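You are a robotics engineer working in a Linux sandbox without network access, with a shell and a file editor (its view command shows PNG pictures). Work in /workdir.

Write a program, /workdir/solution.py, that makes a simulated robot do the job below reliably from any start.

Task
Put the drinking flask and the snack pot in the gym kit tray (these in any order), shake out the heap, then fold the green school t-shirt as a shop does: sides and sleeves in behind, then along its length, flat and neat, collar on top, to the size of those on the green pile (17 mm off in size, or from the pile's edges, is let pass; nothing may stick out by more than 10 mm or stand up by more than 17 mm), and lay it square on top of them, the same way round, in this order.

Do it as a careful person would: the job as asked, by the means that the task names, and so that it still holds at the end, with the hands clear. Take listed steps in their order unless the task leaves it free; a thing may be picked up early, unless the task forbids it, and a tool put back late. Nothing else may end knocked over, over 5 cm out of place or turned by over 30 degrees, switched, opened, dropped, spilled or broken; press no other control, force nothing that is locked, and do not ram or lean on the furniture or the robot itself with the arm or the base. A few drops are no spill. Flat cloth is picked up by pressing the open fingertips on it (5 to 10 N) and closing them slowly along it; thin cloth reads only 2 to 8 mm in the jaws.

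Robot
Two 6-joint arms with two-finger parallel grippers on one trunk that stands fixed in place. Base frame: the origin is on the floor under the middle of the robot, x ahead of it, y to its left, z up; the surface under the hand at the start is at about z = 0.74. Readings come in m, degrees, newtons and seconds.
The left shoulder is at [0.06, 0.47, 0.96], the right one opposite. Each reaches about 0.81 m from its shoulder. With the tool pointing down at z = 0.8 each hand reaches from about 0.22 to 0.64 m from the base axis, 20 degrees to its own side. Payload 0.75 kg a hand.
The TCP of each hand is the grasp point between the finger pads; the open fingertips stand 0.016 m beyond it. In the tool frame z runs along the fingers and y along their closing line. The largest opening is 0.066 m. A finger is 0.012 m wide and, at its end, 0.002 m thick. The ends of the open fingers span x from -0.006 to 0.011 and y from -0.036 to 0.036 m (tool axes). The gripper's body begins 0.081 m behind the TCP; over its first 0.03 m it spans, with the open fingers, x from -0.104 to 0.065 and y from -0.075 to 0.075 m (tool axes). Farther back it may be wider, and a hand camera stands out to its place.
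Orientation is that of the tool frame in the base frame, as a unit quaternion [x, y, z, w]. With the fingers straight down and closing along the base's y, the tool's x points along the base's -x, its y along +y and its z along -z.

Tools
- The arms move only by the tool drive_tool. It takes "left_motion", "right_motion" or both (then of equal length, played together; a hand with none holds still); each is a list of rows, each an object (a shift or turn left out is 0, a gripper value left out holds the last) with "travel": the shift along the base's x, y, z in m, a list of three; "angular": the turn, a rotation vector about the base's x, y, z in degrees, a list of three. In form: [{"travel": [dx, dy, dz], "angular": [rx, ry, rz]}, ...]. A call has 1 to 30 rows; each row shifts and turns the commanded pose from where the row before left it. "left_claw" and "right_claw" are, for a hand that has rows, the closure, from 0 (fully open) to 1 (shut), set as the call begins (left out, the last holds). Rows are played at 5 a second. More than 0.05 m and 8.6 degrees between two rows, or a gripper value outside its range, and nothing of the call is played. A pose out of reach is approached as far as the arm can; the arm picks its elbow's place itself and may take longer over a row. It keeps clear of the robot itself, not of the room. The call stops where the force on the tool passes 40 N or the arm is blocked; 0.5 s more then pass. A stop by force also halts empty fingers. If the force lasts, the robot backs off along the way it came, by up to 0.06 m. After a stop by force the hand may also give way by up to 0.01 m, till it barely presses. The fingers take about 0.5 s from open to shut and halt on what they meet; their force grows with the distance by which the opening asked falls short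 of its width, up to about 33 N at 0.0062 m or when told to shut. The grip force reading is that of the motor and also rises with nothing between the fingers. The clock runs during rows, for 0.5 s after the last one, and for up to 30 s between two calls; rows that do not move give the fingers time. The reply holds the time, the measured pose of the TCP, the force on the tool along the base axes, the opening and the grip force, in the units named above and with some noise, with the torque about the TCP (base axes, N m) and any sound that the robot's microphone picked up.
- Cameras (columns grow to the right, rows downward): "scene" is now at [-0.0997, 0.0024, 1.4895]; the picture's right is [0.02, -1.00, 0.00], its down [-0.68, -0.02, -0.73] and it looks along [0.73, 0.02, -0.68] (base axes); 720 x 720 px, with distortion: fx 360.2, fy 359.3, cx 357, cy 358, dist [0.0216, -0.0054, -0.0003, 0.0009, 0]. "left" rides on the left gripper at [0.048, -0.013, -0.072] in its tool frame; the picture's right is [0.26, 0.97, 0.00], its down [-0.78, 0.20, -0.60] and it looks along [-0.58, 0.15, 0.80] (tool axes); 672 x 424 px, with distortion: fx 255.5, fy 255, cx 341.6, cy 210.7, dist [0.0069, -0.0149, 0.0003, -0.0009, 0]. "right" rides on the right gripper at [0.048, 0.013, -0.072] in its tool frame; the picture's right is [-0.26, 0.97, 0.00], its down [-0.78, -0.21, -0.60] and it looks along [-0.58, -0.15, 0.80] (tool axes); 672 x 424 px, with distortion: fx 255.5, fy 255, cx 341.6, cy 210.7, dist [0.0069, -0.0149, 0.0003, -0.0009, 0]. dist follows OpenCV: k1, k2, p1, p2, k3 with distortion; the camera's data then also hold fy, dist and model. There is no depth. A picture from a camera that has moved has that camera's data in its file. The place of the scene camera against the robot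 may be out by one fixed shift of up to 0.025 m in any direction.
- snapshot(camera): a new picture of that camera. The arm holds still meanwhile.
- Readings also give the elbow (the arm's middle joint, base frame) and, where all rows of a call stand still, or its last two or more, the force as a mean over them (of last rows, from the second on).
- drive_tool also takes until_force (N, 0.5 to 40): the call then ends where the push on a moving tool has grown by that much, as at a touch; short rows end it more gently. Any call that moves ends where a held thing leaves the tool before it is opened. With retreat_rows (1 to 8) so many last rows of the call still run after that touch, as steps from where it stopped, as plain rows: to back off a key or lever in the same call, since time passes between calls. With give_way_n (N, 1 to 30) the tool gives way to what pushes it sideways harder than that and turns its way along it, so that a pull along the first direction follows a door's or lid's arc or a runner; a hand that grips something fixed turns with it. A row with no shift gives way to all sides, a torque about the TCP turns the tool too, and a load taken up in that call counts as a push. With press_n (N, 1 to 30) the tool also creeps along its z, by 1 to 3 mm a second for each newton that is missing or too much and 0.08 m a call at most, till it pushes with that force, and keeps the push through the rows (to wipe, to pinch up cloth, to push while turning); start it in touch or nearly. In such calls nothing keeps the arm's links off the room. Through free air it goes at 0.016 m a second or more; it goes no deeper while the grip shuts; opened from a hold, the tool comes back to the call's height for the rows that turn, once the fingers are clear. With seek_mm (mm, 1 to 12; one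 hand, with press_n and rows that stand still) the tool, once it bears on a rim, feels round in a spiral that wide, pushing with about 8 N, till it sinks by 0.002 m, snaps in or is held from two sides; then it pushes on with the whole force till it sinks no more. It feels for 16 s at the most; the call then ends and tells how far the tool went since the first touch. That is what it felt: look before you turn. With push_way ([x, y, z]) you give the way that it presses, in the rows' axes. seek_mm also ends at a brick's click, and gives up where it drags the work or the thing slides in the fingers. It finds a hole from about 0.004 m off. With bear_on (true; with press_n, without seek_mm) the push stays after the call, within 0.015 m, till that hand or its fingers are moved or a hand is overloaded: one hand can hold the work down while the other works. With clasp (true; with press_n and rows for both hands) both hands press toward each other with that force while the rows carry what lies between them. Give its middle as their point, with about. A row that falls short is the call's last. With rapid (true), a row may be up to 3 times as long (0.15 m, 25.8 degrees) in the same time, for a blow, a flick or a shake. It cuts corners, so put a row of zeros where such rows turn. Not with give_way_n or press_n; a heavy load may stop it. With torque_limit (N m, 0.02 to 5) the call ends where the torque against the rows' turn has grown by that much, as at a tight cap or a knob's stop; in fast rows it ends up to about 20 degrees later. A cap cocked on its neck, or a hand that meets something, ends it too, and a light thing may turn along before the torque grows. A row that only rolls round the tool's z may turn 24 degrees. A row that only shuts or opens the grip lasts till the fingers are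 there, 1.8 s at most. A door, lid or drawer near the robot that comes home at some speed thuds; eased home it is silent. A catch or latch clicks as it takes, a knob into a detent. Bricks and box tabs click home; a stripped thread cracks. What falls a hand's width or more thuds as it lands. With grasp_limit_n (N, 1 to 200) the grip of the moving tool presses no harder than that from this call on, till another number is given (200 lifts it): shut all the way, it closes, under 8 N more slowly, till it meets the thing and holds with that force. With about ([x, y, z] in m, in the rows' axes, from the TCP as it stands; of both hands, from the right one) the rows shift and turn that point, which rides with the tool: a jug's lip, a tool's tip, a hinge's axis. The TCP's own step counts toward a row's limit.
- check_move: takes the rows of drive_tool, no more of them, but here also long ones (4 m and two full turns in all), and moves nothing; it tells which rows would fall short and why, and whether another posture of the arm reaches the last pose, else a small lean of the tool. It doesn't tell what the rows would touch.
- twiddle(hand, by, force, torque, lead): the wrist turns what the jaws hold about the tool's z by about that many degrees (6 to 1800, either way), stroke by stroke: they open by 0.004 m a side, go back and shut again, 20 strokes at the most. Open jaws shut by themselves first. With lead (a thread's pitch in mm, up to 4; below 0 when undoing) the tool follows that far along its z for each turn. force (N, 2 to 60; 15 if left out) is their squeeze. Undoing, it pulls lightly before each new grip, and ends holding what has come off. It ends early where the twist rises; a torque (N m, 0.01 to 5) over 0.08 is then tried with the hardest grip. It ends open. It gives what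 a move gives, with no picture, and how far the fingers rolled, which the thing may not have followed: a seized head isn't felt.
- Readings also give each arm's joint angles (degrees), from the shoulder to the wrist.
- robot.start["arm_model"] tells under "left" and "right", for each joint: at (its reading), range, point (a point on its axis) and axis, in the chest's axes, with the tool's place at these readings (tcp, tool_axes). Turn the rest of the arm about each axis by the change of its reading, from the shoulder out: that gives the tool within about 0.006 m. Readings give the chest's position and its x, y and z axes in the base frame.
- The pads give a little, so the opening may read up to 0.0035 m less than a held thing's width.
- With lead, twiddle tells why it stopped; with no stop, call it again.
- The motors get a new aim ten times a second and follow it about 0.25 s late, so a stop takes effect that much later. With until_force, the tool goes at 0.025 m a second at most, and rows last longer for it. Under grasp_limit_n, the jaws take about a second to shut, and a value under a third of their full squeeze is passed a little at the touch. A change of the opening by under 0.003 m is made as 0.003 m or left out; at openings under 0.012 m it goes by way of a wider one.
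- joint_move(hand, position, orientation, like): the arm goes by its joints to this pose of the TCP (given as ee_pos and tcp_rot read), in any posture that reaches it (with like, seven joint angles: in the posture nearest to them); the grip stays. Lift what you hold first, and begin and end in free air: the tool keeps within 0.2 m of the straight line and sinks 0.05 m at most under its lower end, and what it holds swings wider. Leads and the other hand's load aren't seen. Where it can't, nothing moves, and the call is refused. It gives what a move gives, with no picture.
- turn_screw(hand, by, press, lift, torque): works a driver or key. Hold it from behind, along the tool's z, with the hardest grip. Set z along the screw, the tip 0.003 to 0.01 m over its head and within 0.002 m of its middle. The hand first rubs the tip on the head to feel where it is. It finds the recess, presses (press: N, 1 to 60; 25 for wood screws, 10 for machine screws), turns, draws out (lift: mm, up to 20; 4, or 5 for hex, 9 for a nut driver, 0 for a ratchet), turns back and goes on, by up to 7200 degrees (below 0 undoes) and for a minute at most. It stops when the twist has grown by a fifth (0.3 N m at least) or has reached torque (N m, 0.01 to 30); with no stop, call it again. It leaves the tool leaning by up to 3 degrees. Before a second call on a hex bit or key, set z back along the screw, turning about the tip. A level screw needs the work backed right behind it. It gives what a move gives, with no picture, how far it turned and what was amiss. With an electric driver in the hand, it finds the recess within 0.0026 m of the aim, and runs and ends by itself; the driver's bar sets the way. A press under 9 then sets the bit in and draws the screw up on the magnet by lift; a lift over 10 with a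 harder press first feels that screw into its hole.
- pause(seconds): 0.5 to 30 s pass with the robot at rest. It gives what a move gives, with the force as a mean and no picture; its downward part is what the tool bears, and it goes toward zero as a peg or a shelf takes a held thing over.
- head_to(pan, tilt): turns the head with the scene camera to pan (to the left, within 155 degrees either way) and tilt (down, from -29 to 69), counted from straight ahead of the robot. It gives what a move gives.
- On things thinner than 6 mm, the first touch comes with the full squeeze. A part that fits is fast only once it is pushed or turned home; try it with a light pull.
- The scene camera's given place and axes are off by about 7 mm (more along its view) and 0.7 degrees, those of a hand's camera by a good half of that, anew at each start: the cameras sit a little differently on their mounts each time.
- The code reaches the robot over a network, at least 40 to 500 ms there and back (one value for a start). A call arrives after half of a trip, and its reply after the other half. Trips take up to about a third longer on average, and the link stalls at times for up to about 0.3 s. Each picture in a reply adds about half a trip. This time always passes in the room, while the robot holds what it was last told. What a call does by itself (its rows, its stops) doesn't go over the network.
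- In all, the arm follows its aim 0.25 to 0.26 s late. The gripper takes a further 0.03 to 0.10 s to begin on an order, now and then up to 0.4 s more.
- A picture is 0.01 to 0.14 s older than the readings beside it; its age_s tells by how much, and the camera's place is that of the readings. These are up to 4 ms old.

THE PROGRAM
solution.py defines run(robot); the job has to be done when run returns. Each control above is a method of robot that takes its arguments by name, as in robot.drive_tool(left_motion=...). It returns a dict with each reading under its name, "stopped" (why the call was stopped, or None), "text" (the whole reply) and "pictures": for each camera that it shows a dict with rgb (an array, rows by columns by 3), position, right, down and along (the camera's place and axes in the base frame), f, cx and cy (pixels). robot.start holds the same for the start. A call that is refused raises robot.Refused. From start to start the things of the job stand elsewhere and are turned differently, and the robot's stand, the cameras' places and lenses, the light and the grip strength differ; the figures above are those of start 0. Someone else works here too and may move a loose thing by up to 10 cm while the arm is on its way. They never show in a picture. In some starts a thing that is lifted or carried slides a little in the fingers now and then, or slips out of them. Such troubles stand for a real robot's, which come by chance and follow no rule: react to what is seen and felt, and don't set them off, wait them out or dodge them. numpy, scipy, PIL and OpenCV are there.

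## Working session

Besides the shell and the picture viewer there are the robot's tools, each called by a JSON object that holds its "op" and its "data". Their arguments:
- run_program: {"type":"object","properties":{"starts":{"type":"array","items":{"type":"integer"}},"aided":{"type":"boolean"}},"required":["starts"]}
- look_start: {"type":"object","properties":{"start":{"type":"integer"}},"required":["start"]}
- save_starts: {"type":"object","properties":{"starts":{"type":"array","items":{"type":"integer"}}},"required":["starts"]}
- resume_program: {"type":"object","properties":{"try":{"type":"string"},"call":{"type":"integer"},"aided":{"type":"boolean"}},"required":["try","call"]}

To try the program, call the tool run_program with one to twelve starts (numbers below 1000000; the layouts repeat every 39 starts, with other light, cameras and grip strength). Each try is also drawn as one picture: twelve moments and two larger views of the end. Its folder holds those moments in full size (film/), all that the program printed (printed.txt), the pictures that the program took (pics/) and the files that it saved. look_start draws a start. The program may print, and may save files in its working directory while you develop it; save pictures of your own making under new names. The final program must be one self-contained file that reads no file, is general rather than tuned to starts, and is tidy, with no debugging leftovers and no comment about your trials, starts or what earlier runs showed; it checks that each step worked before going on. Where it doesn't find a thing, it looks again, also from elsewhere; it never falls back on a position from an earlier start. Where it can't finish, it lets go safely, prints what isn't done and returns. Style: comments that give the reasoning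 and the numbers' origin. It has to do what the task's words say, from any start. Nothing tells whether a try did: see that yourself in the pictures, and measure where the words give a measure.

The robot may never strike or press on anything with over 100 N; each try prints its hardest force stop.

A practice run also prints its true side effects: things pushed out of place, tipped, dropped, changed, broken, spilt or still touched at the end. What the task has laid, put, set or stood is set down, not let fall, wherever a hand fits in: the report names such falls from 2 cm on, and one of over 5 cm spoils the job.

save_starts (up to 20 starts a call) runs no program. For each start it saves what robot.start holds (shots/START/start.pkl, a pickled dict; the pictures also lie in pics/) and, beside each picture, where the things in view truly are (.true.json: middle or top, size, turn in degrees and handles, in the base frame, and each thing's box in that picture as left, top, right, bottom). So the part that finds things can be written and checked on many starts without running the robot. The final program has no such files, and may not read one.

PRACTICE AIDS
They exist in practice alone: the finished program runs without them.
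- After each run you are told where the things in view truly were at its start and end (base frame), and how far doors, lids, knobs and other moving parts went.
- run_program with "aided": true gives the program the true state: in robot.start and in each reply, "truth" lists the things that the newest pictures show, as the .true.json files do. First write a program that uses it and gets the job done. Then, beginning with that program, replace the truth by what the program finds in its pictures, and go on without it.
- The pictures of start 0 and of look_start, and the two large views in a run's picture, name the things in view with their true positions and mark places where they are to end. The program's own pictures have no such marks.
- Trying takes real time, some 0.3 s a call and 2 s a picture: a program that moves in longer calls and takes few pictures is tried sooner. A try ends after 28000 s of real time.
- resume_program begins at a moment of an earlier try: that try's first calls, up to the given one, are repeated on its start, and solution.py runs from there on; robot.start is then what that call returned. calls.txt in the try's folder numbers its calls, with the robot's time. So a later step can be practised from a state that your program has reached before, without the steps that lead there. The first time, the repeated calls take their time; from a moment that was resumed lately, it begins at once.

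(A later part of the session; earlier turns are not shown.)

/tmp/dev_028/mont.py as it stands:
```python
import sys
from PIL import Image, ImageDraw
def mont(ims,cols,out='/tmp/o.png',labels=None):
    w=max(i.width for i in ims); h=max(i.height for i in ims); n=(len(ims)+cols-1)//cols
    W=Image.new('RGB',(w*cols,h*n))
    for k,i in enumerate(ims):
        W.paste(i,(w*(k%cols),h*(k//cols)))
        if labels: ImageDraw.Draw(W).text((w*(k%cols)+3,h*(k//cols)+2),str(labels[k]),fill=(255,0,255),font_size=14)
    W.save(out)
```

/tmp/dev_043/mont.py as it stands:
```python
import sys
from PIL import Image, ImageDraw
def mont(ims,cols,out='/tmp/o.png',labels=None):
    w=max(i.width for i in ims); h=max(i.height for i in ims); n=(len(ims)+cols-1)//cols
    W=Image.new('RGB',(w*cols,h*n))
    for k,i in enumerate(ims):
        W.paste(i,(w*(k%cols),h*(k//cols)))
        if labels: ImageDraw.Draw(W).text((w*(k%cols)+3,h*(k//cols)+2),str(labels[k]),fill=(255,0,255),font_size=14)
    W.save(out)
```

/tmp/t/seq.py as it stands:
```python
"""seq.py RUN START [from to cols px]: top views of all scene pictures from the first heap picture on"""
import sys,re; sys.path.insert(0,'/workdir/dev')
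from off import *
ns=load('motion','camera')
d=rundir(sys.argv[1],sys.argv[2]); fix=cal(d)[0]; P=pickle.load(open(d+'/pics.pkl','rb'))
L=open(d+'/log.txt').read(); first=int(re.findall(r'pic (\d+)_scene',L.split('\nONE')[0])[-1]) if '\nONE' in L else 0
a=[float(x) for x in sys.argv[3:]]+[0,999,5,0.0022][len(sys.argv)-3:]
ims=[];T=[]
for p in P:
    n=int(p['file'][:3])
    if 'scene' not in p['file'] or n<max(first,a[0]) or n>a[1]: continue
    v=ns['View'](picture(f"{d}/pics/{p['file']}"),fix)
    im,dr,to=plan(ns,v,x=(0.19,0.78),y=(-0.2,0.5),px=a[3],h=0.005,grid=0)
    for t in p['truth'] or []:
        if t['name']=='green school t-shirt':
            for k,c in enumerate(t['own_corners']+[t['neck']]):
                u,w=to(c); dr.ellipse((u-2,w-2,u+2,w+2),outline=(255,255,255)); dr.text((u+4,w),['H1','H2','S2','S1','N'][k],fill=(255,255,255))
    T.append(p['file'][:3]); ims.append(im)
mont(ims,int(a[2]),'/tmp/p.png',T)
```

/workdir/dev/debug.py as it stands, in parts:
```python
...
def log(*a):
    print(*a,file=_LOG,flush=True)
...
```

View /tmp/p17.png

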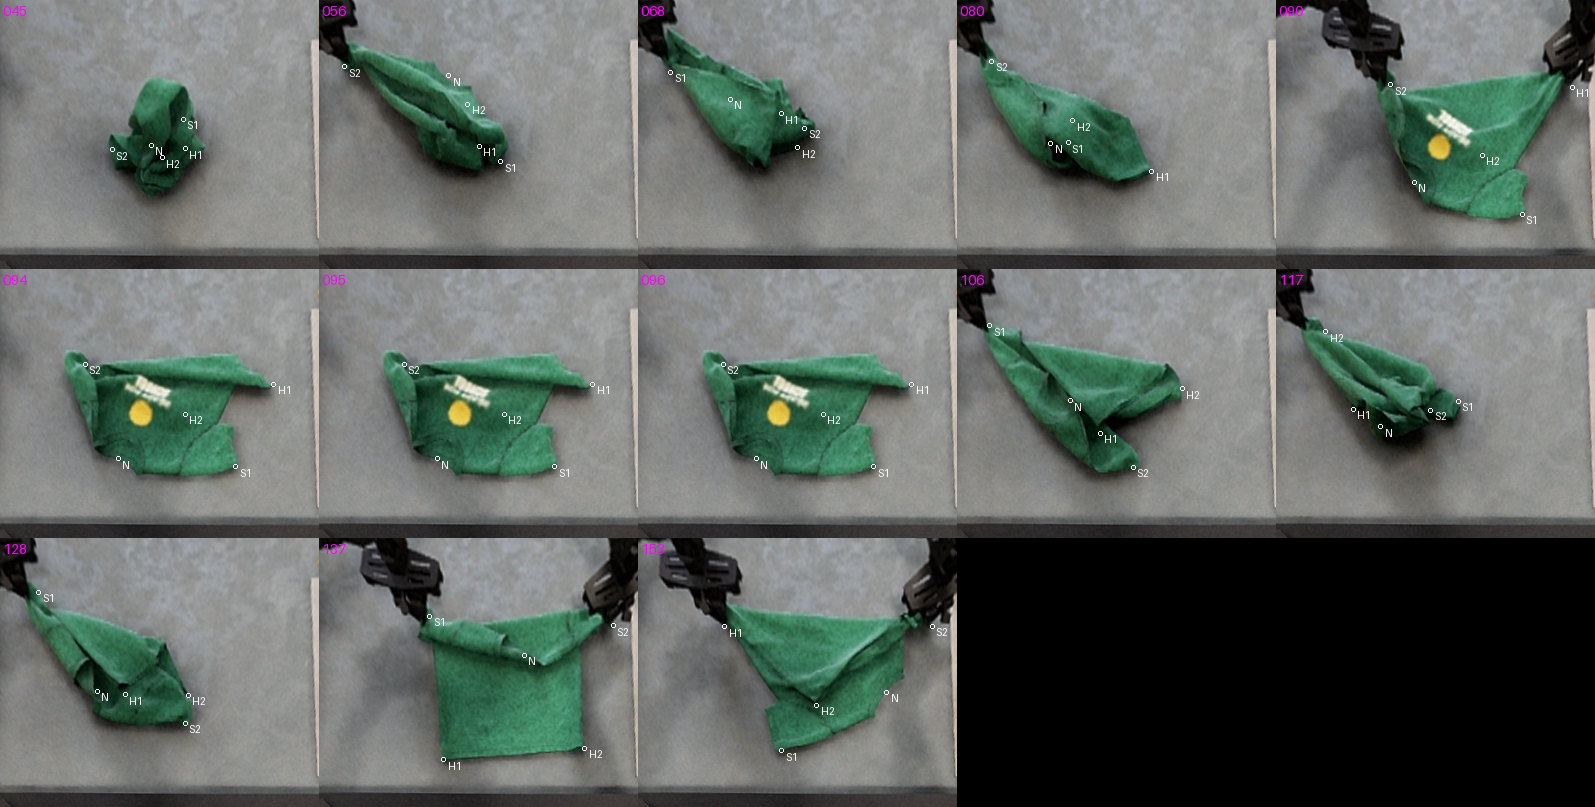

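View /tmp/p42.png

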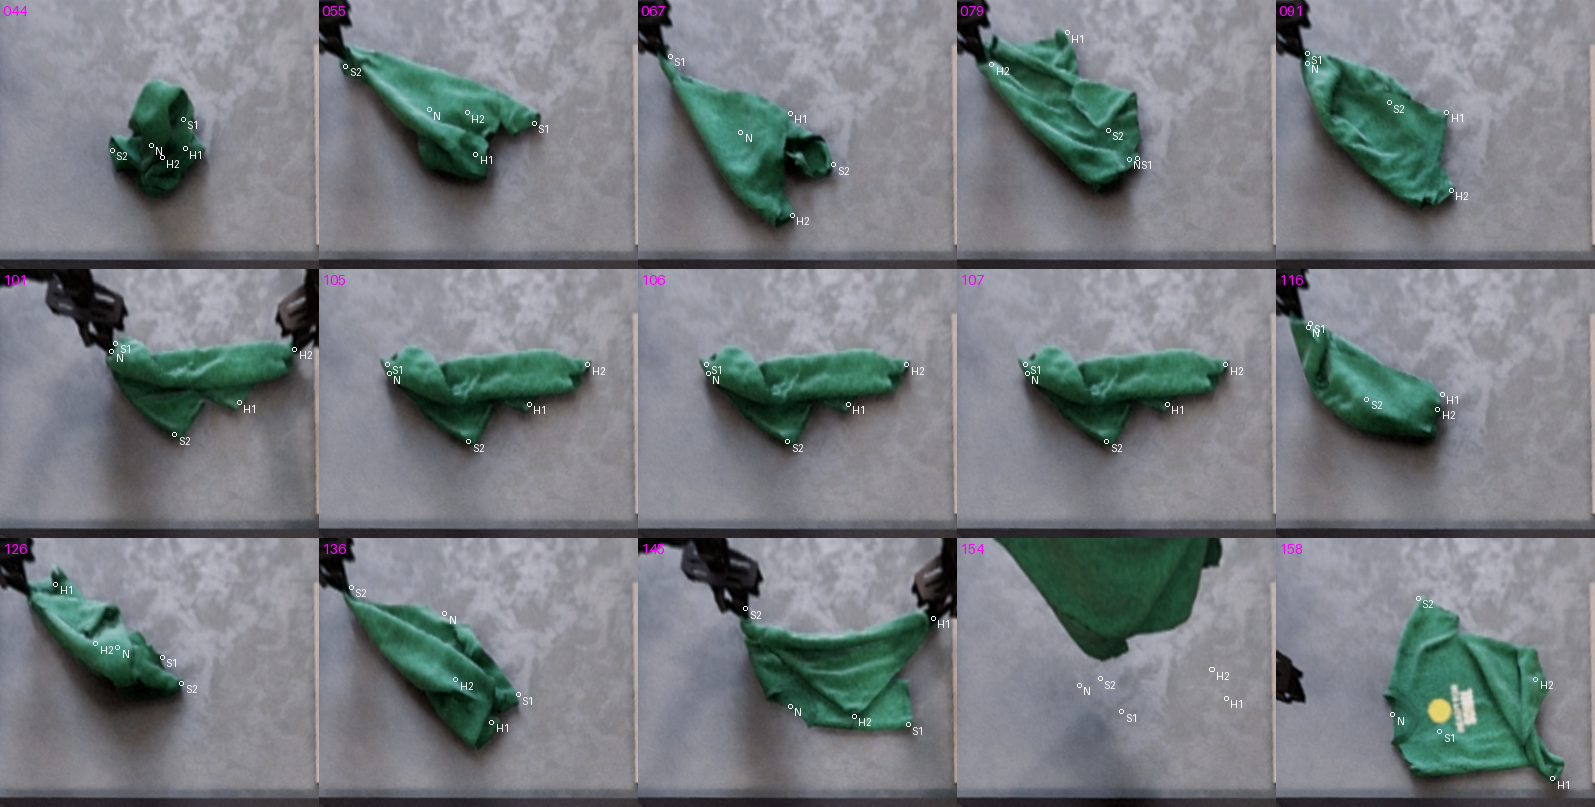

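View /tmp/p40.png

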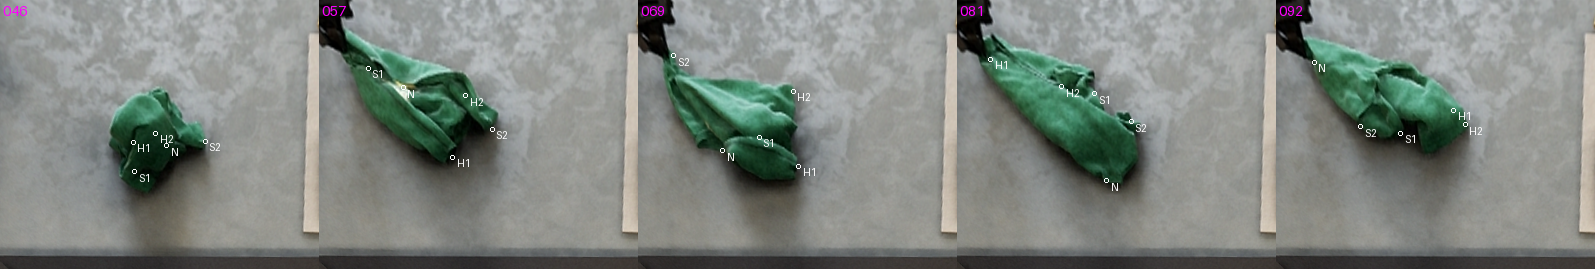

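```bash
cd /workdir; nproc; uptime; grep -B3 -A1 "print cells" runs/045_start{42,58,12}/log.txt runs/044_start43/log.txt | cut -c1-220; cat dev/off.py; python3 - <<'E'
from PIL import Image
import re
ims=[]
for r in ('045_start42','045_start58','045_start12','044_start43'):
    L=open(f'/workdir/runs/{r}/log.txt').read().split('print cells')[0]
    n=re.findall(r'pic (\d+_scene.png)',L)[-1]
    ims.append(Image.open(f'/workdir/runs/{r}/pics/{n}').crop((60,140,560,560)))
W=Image.new('RGB',(1500,840))
for i,m in enumerate(ims): W.paste(m,(i%3*500,i//3*420))
W.save('/tmp/o.png')
E
ls runs/045_start17/film
```

```text
2
 02:49:57 up 12:20,  0 users,  load average: 0.01, 0.01, 0.00
runs/045_start42/log.txt-[1805|244.1] hang         L [0.426 0.187 1.185] e=[  6  -5 -15] l=49 F=[ 1 -2 -5] w=2.7 R [ 0.425 -0.088  1.185] e=[  5   7 -15] l=51 F=[4 5 0] w=3.8
runs/045_start42/log.txt-[1816|245.4] hang         L [0.422 0.189 1.193] e=[ 2 -3 -7] l=51 F=[-6  4 -6] w=2.7 R [ 0.423 -0.09   1.196] e=[ 3  5 -4] l=52 F=[-6 -7 -7] w=3.8
runs/045_start42/log.txt-  pic 154_scene.png [[0.427, -0.092, 1.184], [0.49, -0.061, 0.969], [0.47, 0.185, 0.822], [0.398, 0.137, 1.099]] [0.456, 0.231, 1.073] open 0.14 top 1.203
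runs/045_start42/log.txt:print cells 0
runs/045_start42/log.txt-[1849|248.8] spread       L [0.285 0.186 0.753] e=[ 5 -1  1] l=1 F=[ 1 -1  4] w=2.6 R [ 0.282 -0.09   0.754] e=[2 0 2] l=2 F=[1 3 3] w=3.7
--
runs/045_start58/log.txt-[ 689|130.3] hang         L [0.417 0.25  1.186] e=[ -3  -4 -14] l=50 F=[ 1 -1 -2] w=3.4 R [ 0.43  -0.086  1.196] e=[10  9 -4] l=52 F=[ 1  1 -6] w=2.2
runs/045_start58/log.txt-[ 698|131.8] hang         L [0.416 0.252 1.194] e=[-4 -2 -6] l=51 F=[-5  2 -8] w=3.4 R [ 0.427 -0.092  1.206] e=[7 3 6] l=53 F=[-7 -6 -9] w=2.2
runs/045_start58/log.txt-  pic 090_scene.png [[0.483, -0.108, 0.934], [0.407, -0.101, 1.221], [0.404, 0.195, 1.101], [0.438, 0.179, 0.847]] [0.431, 0.279, 1.08] open 0.17 top 1.227
runs/045_start58/log.txt:print cells 266
runs/045_start58/log.txt-[ 725|135.7] spread       L [0.594 0.247 0.747] e=[-11  -2  -5] l=7 F=[-15   5   4] w=3.4 R [ 0.604 -0.091  0.754] e=[-1 -1  2] l=20 F=[-15 -10   4] w=2.2
--
runs/045_start12/log.txt-[ 640|108.9] hang         L [0.423 0.249 1.184] e=[  3  -3 -16] l=50 F=[ 0  0 -5] w=2.9 R [ 0.421 -0.093  1.183] e=[  1   2 -17] l=51 F=[ 1  1 -5] w=3.8
runs/045_start12/log.txt-[ 651|110.3] hang         L [0.42  0.248 1.192] e=[ 0 -4 -8] l=51 F=[-6  3 -8] w=2.9 R [ 0.418 -0.097  1.194] e=[-2 -2 -6] l=53 F=[-5 -6 -8] w=3.8
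runs/045_start12/log.txt-  pic 082_scene.png [[0.397, -0.094, 1.192], [0.432, -0.107, 0.914], [0.445, 0.196, 0.846], [0.397, 0.219, 1.113]] [0.436, 0.293, 1.075] open 0.14 top 1.213
runs/045_start12/log.txt:print cells 0
runs/045_start12/log.txt-[ 680|113.8] spread       L [0.282 0.247 0.754] e=[2 0 2] l=2 F=[ 3 -1  4] w=2.8 R [ 0.279 -0.092  0.755] e=[-1 -2  3] l=2 F=[ 1 -1  2] w=3.8
--
runs/044_start43/log.txt-[ 415|100.8] hang         L [0.422 0.26  1.187] e=[  2  -2 -13] l=50 F=[ 0 -2 -4] w=3.1 R [ 0.423 -0.089  1.185] e=[  3   6 -15] l=51 F=[ 2  2 -4] w=3.1
runs/044_start43/log.txt-[ 424|102.2] hang         L [0.419 0.26  1.195] e=[-1 -3 -5] l=51 F=[-5  2 -7] w=3.1 R [ 0.42  -0.094  1.194] e=[ 0  1 -6] l=53 F=[-5 -5 -7] w=3.1
runs/044_start43/log.txt-  pic 076_scene.png [[0.469, -0.096, 0.914], [0.412, -0.095, 1.197], [0.399, 0.224, 1.107], [0.428, 0.183, 0.86]] [0.454, 0.276, 1.081] open 0.17 top 1.209
runs/044_start43/log.txt:print cells 0
runs/044_start43/log.txt-[ 447|105.6] spread       L [0.281 0.257 0.755] e=[ 1 -1  3] l=1 F=[ 1 -1  4] w=3.1 R [ 0.281 -0.089  0.758] e=[1 1 6] l=2 F=[0 1 4] w=3.1
"""Offline helpers: load the build's namespace and a run's pictures."""
import sys,os,json,pickle,glob
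import numpy as np, cv2
from PIL import Image, ImageDraw
sys.path.insert(0,'/workdir/dev')
from mont import mont
def load(*parts):
    ns={}
    exec(compile(''.join(open(f'/workdir/dev/{p}.py').read() for p in parts),'build','exec'),ns); return ns
def picture(path):
    d=json.load(open(path[:-4]+'.json')); d['rgb']=np.array(Image.open(path).convert('RGB')); return d
def rundir(run,start): return glob.glob(f'/workdir/runs/{int(run):03d}_start{start}')[0]
def cal(d): return pickle.load(open(d+'/cal.pkl','rb'))
def plan(ns,view,x=(0.19,0.80),y=(-0.45,0.5),h=0.005,px=0.001,grid=0.05):
    """top view, x up, y left"""
    xs=np.arange(x[1],x[0],-px); ys=np.arange(y[1],y[0],-px)
    X,Y=np.meshgrid(xs,ys,indexing='ij')
    pix=view.pixel(np.stack([X,Y,np.full_like(X,.74+h)],-1)).astype(np.float32)
    im=Image.fromarray(cv2.remap(view.rgb,pix[...,0],pix[...,1],cv2.INTER_CUBIC)); d=ImageDraw.Draw(im)
    to=lambda p:((y[1]-p[1])/px,(x[1]-p[0])/px)
    if grid:
        for gx in np.arange(np.ceil(x[0]/grid)*grid,x[1],grid):
            for gy in np.arange(np.ceil(y[0]/grid)*grid,y[1],grid):
                u,v=to((gx,gy)); d.ellipse((u-1,v-1,u+1,v+1),fill=(255,0,0))
            d.text((2,to((gx,0))[1]-5),'%.2f'%gx,fill=(255,255,0))
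        for gy in np.arange(np.ceil(y[0]/grid/2)*grid*2,y[1],grid*2): d.text((to((0,gy))[0]-10,im.height-12),'%.1f'%gy,fill=(255,255,0))
    return im,d,to
00_0s.png
01_14s.png
02_33s.png
03_55s.png
04_73s.png
05_95s.png
06_116s.png
07_133s.png
08_148s.png
09_192s.png
10_221s.png
11_253s.png
```

View /tmp/o.png

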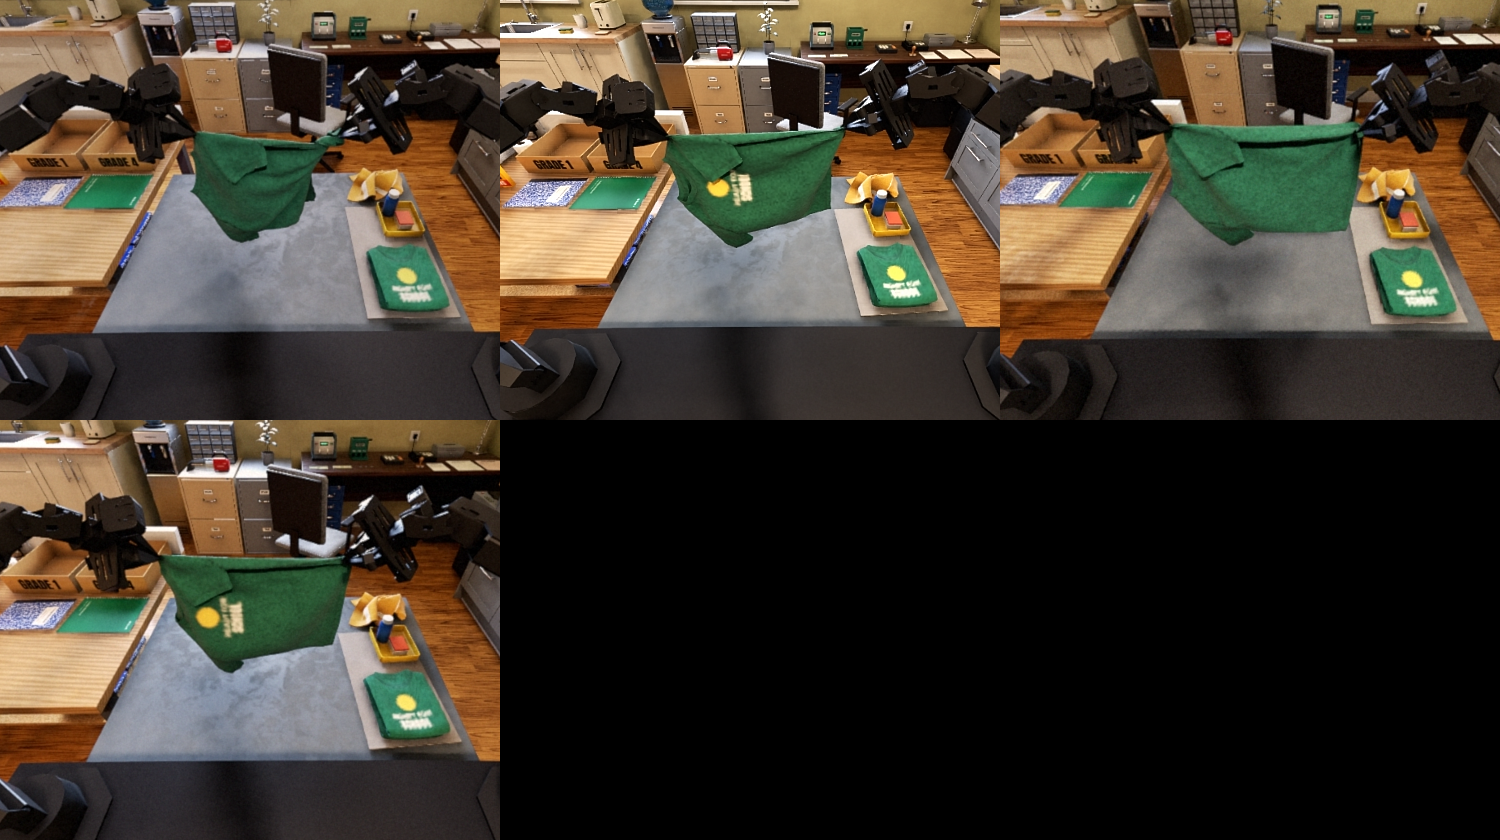

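```bash
cd /workdir; python3 /tmp/t/seq.py 045 58 0 999 5 0.002; cp /tmp/p.png /tmp/p58.png;  python3 /tmp/t/seq.py 045 12 0 999 5 0.002
```

```text
(no output)
```

View /tmp/p58.png

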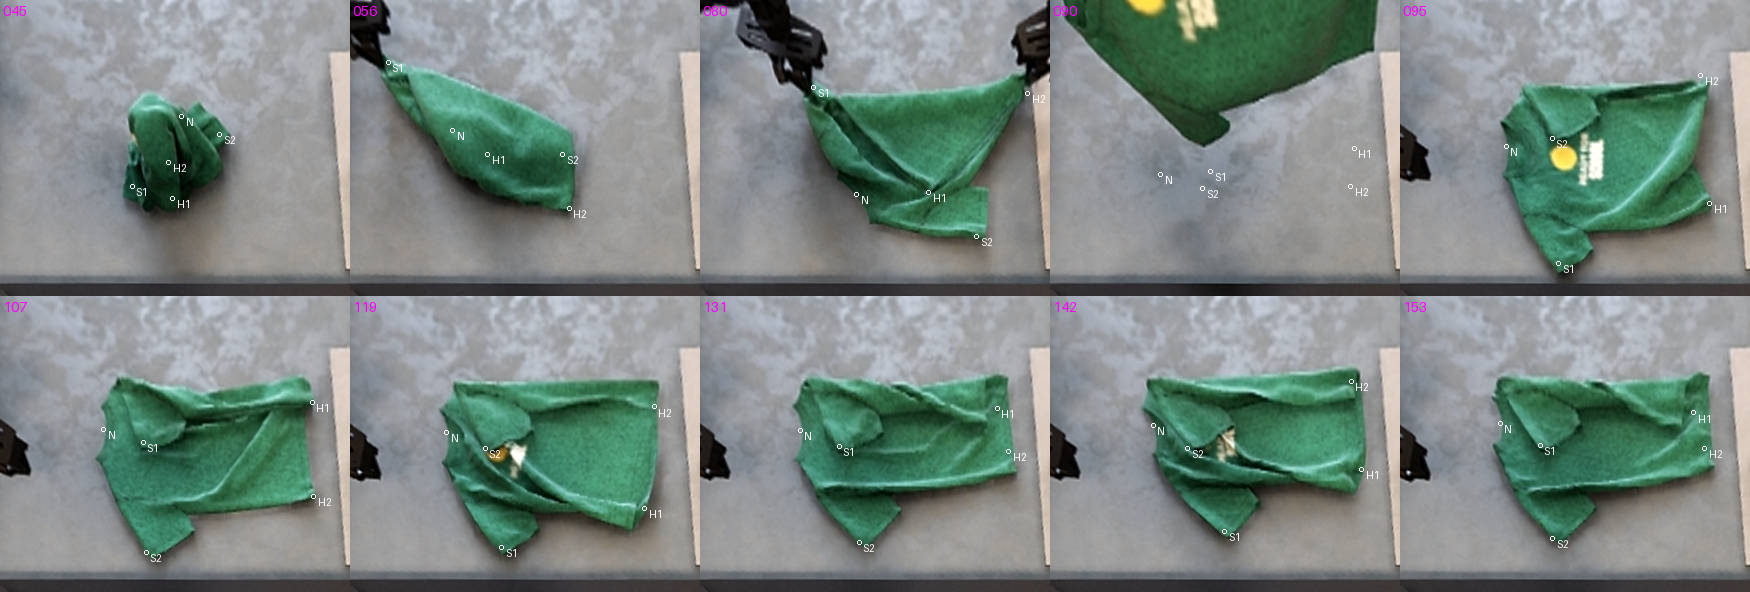

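View /tmp/p.png

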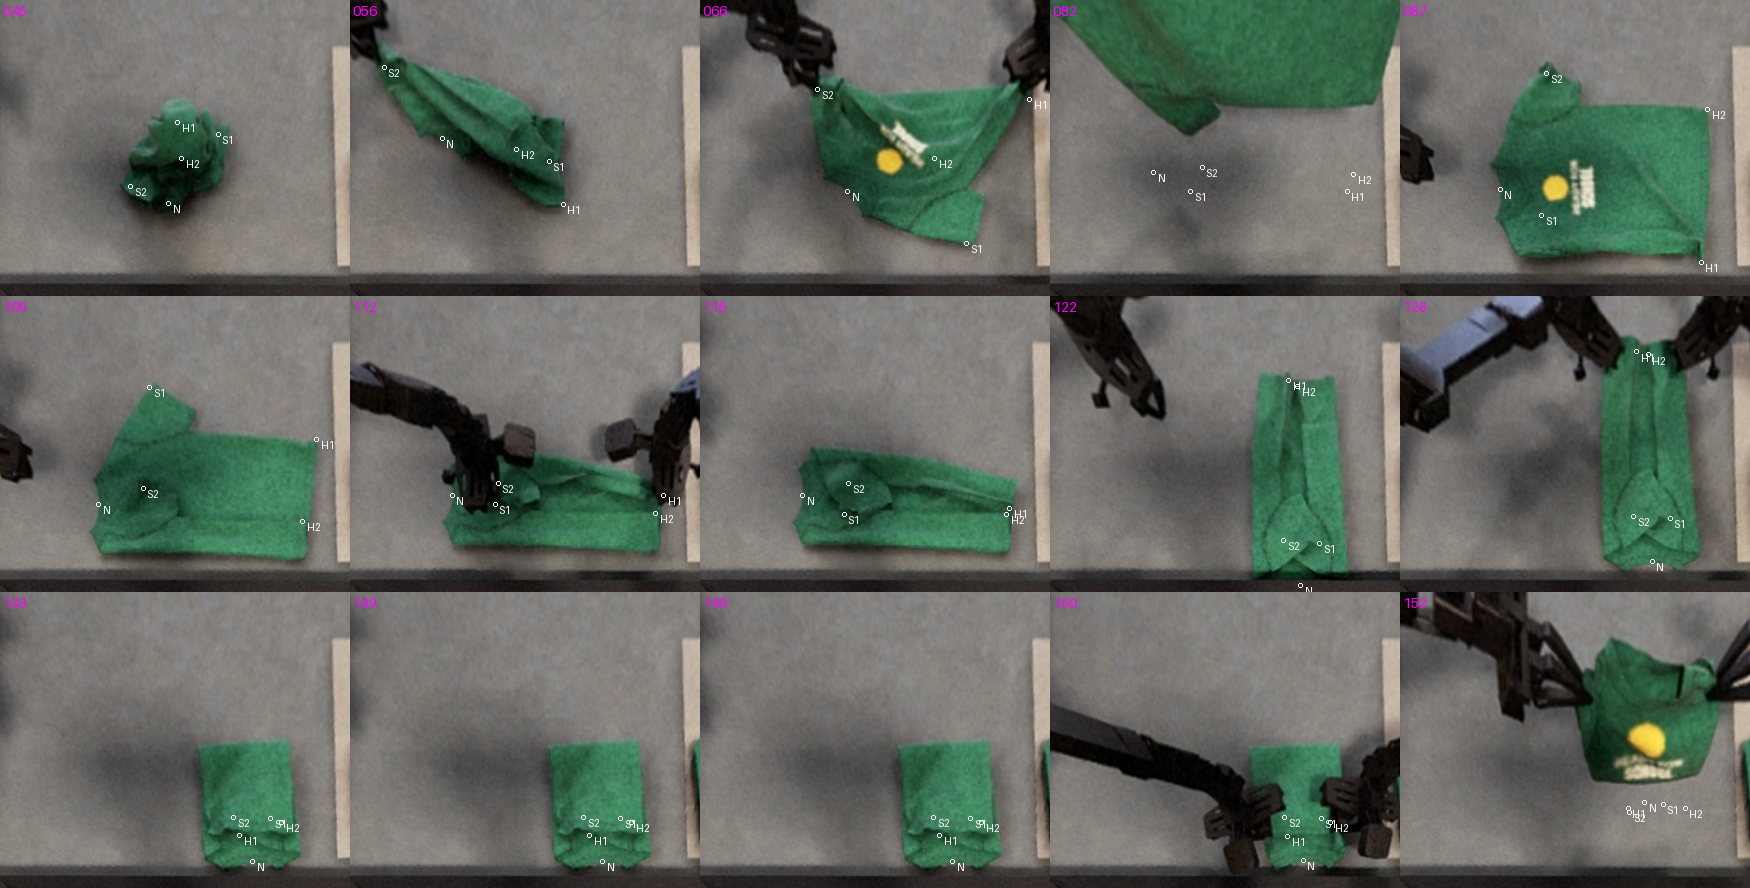

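```bash
cd /workdir/runs; for s in 045_start17 045_start42 045_start58 045_start12 045_start40 044_start43; do echo "== $s"; grep '^\[.*\] \(press \|grip \)\|MISSED' $s/log.txt | sed -e 's/e=\[[^]]*\]//g' | cut -c7-175 | awk '/press/{p=$0;getline g; print p; print g; next} /MISSED/{print}' | tail -n +9 | head -60; done
```

```text
== 045_start17
102.9] press        L [0.497 0.131 0.744]  l=2 F=[-8  5  9] w=39.5
104.7] grip         L [0.501 0.131 0.744]  l=1 F=[ 7 -5  8] w=3.8
122.7] press        R [0.407 0.092 0.753]  l=22 F=[ -7 -12  10] w=40.3
124.5] grip         R [0.4   0.097 0.752]  l=22 F=[ -8 -10   8] w=4.2
147.8] press        L [ 0.351 -0.005  0.744]  l=2 F=[-6 11 11] w=39.1
149.7] grip         L [ 0.354 -0.006  0.744]  l=1 F=[-3  6  9] w=2.7
168.7] press        L [0.509 0.021 0.749]  l=25 F=[-5  3  8] w=39.5
170.6] grip         L [0.512 0.022 0.748]  l=25 F=[-7  6  7] w=2.7
190.5] press        L [0.465 0.115 0.745]  l=2 F=[-7  7 10] w=39.9
192.3] grip         L [0.466 0.115 0.744]  l=2 F=[-7  6  9] w=3.4
210.4] press        R [0.388 0.098 0.751]  l=21 F=[ -7 -11  10] w=39.5
212.3] grip         R [0.387 0.101 0.751]  l=21 F=[ -8 -15   8] w=3.4
228.5] press        L [0.303 0.217 0.741]  l=2 F=[-3  4 16] w=40.7
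230.3] grip         L [0.313 0.231 0.74 ]  l=1 F=[-1 13 18] w=1.9
236.1] press        L [0.309 0.212 0.741]  l=2 F=[-3  3 21] w=45.2
238.0] grip         L [0.321 0.229 0.741]  l=1 F=[ 0 15 22] w=2.7
== 045_start42
 97.2] press        L [0.304 0.185 0.742]  l=2 F=[-2  4 14] w=39.6
 99.0] grip         L [0.305 0.184 0.741]  l=2 F=[-5  5 12] w=4.0
118.1] press        L [0.427 0.118 0.743]  l=2 F=[-7  7 12] w=40.1
119.9] grip         L [0.429 0.118 0.742]  l=2 F=[-7  7  8] w=4.0
137.3] press        R [0.356 0.131 0.746]  l=24 F=[-3 -7  7] w=40.0
139.1] grip         R [0.365 0.128 0.745]  l=24 F=[ -6 -14   7] w=2.8
160.1] press        L [0.56  0.342 0.74 ]  l=1 F=[-16   5  14] w=41.0
161.4] grip         L [0.558 0.343 0.74 ]  l=1 F=[3 0 5] w=4.0 stopped in row 4 (left hand): the force on the tool passed its limit at 40 N (the readings are from after 
180.6] press        L [0.427 0.163 0.743]  l=2 F=[-2  1 12] w=39.5
182.4] grip         L [0.428 0.162 0.742]  l=2 F=[-3  3 11] w=3.7
201.8] press        L [0.456 0.122 0.742]  l=1 F=[-2  1 12] w=39.2
203.6] grip         L [0.458 0.121 0.741]  l=1 F=[ 2 -2 10] w=3.8
221.2] press        R [0.348 0.139 0.747]  l=26 F=[ -5 -10  10] w=39.7
222.9] grip         R [0.35  0.141 0.747]  l=26 F=[ -7 -15   8] w=4.7
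239.3] press        L [0.377 0.02  0.742]  l=1 F=[-1  1 13] w=39.6
241.1] grip         L [0.38  0.021 0.741]  l=1 F=[ 3 -3 11] w=3.0
258.9] press        R [ 0.505 -0.165  0.74 ]  l=1 F=[-6 -5 13] w=38.8 L [0.494 0.227 0.742]  l=2 F=[-2  2 12] w=39.3
260.7] grip         R [ 0.509 -0.166  0.739]  l=0 F=[-7 -5  8] w=0.0 L [0.497 0.227 0.741]  l=1 F=[-6  3 10] w=4.3
266.0] press        R [ 0.505 -0.159  0.74 ]  l=1 F=[-11  -8  14] w=43.9
268.0] grip         R [ 0.511 -0.16   0.739]  l=1 F=[6 1 9] w=0.0
== 045_start58
 88.3] press        R [0.374 0.072 0.735]  l=12 F=[-6 -9 11] w=40.0
 90.3] grip         R [0.377 0.072 0.732]  l=12 F=[-3 -7  7] w=1.9
 96.6] press        R [0.378 0.074 0.736]  l=14 F=[ -7 -12  13] w=45.6
 98.5] grip         R [0.382 0.072 0.732]  l=14 F=[ -7 -14   8] w=1.9
105.0] press        R [0.383 0.08  0.737]  l=15 F=[-11 -18  12] w=49.9
106.0] grip         R [0.381 0.081 0.735]  l=15 F=[-4 -8  0] w=38.4 stopped in row 2 (right hand): the force on the tool passed its limit at 40 N (the readings are from 
125.1] press        L [0.333 0.062 0.742]  l=2 F=[-5  8 13] w=40.0
127.1] grip         L [0.336 0.062 0.742]  l=2 F=[-2  5  8] w=3.7
150.7] press        R [ 0.41  -0.091  0.736]  l=1 F=[-2 -1  9] w=40.0 L [0.373 0.249 0.742]  l=2 F=[-7  4 13] w=39.1
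152.6] grip         R [ 0.41  -0.091  0.734]  l=2 F=[-4 -3  7] w=3.7 L [0.376 0.249 0.742]  l=2 F=[-2  2  7] w=2.8
173.5] press        R [ 0.438 -0.102  0.736]  l=1 F=[-2 -2 11] w=39.1 L [0.397 0.262 0.742]  l=2 F=[-4  4 13] w=39.4
175.5] grip         R [ 0.439 -0.102  0.735]  l=2 F=[-3 -4  8] w=2.5 L [0.398 0.263 0.742]  l=2 F=[-3  1 10] w=3.4
197.2] press        R [ 0.424 -0.093  0.736]  l=1 F=[-2 -3  9] w=40.0 L [0.4   0.274 0.743]  l=2 F=[-6  3 11] w=40.0
199.2] grip         R [ 0.425 -0.092  0.734]  l=2 F=[ 0 -2  7] w=2.5 L [0.402 0.274 0.742]  l=2 F=[-2  1  7] w=3.7
221.4] press        R [ 0.494 -0.107  0.736]  l=1 F=[2 2 3] w=39.4 L [0.414 0.267 0.743]  l=2 F=[-7  4 11] w=40.0
223.4] grip         R [ 0.493 -0.106  0.734]  l=2 F=[-4 -4  6] w=3.1 L [0.417 0.267 0.742]  l=2 F=[-1  1  8] w=3.7
245.4] press        R [ 0.513 -0.115  0.735]  l=2 F=[0 0 6] w=40.0 L [0.416 0.251 0.743]  l=2 F=[-7  3 12] w=40.0
247.4] grip         R [ 0.514 -0.114  0.734]  l=2 F=[3 2 6] w=2.5 L [0.419 0.251 0.742]  l=2 F=[-3  2  9] w=3.4
268.3] press        R [ 0.493 -0.105  0.735]  l=2 F=[2 3 5] w=40.3 L [0.424 0.273 0.743]  l=2 F=[-5  2 12] w=40.0
270.3] grip         R [ 0.493 -0.104  0.734]  l=2 F=[1 0 6] w=3.1 L [0.426 0.273 0.742]  l=2 F=[ 0  1 10] w=3.7
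== 045_start12
 96.8] press        L [0.33  0.07  0.741]  l=1 F=[ 0  1 14] w=39.8
 98.6] grip         L [0.334 0.071 0.739]  l=2 F=[ 1  1 11] w=0.0
104.1] press        L [0.335 0.068 0.741]  l=1 F=[-4  4 14] w=44.8
105.9] grip         L [0.339 0.068 0.74 ]  l=2 F=[ 2 -1 14] w=2.9
125.0] press        R [ 0.497 -0.103  0.742]  l=1 F=[-14 -10  10] w=39.6 L [0.505 0.278 0.741]  l=2 F=[-4  1 14] w=40.1
126.8] grip         R [ 0.499 -0.102  0.741]  l=1 F=[-2 -3  9] w=1.9 L [0.507 0.275 0.741]  l=1 F=[-3  1 13] w=2.9
132.5] press        R [ 0.496 -0.096  0.742]  l=1 F=[-13 -11   9] w=44.3
134.3] grip         R [ 0.498 -0.095  0.741]  l=1 F=[-8 -8  9] w=5.0
153.6] press        R [ 0.476 -0.118  0.741]  l=1 F=[-10  -9  10] w=39.7 L [0.587 0.19  0.741]  l=7 F=[-6  4 11] w=40.1
155.4] grip         R [ 0.477 -0.117  0.741]  l=1 F=[-6 -6 10] w=3.2 L [0.588 0.187 0.74 ]  l=7 F=[ 6 -2 12] w=3.4
169.1] press        L [0.376 0.198 0.748]  l=9 F=[ 2 -2  4] w=0.0 R [ 0.35  -0.033  0.744]  l=10 F=[-3 -5  4] w=0.0
182.9] press        L [0.605 0.076 0.739]  l=24 F=[-13  10  10] w=50.0 R [ 0.609 -0.06   0.745]  l=28 F=[-15 -12  10] w=50.0
203.0] press        R [ 0.369 -0.419  0.752]  l=26 F=[ 2 -1  4] w=65.5
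217.8] press        L [0.289 0.075 0.745]  l=11 F=[ 1 -1  5] w=47.8 R [ 0.301 -0.077  0.745]  l=12 F=[ 0 -1  4] w=47.5
== 045_start40
118.8] press        L [0.401 0.168 0.741]  l=2 F=[-4  3 15] w=39.5
121.4] grip         L [0.403 0.166 0.741]  l=2 F=[ 3 -3 12] w=4.6
142.7] press        L [0.396 0.144 0.741]  l=2 F=[-2  1 13] w=39.5
144.7] grip         L [0.397 0.144 0.74 ]  l=2 F=[ 1 -2 11] w=3.5
== 044_start43
 96.0] press        L [0.318 0.062 0.742]  l=1 F=[-4  6 13] w=39.8
 97.8] grip         L [0.321 0.062 0.741]  l=1 F=[-2  5 12] w=3.4
116.7] press        R [ 0.526 -0.091  0.743]  l=7 F=[-12 -10  11] w=39.8 L [0.504 0.271 0.742]  l=2 F=[-8  4 10] w=39.8
118.5] grip         R [ 0.527 -0.091  0.743]  l=7 F=[-2 -1  9] w=3.6 L [0.505 0.271 0.741]  l=1 F=[-7  3 10] w=3.6
137.2] press        R [ 0.458 -0.088  0.742]  l=1 F=[-6 -6 12] w=39.4 L [0.441 0.288 0.741]  l=2 F=[-6  2 13] w=40.1
139.0] grip         R [ 0.462 -0.087  0.742]  l=1 F=[-3 -3  9] w=3.6 L [0.442 0.287 0.741]  l=2 F=[-3  2 12] w=4.3
157.5] press        R [ 0.497 -0.081  0.741]  l=1 F=[-9 -9 10] w=40.6 L [0.584 0.221 0.742]  l=2 F=[-2  1  9] w=39.6
159.3] grip         R [ 0.496 -0.077  0.741]  l=1 F=[ 9 10 11] w=2.9 L [0.585 0.221 0.741]  l=1 F=[ 7 -4 10] w=4.1
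173.2] press        L [0.371 0.221 0.747]  l=9 F=[-1  1  4] w=0.0 R [ 0.362 -0.009  0.744]  l=10 F=[0 1 5] w=0.0
187.2] press        L [0.611 0.081 0.743]  l=25 F=[-9  6  8] w=50.2 R [ 0.611 -0.064  0.746]  l=29 F=[-6 -4  9] w=49.9
208.3] press        R [ 0.376 -0.429  0.749]  l=26 F=[ 0 -1  4] w=65.8
223.6] press        L [0.304 0.091 0.745]  l=11 F=[-2  2  5] w=47.8 R [ 0.293 -0.052  0.745]  l=12 F=[ 0 -1  7] w=48.0
257.6] press        R [ 0.347 -0.148  0.741]  l=24 F=[-2 -2  4] w=65.8
223.6] press        L [0.304 0.091 0.745]  l=11 F=[-2  2  5] w=47.8 R [ 0.293 -0.052  0.745]  l=12 F=[ 0 -1  7] w=48.0
```

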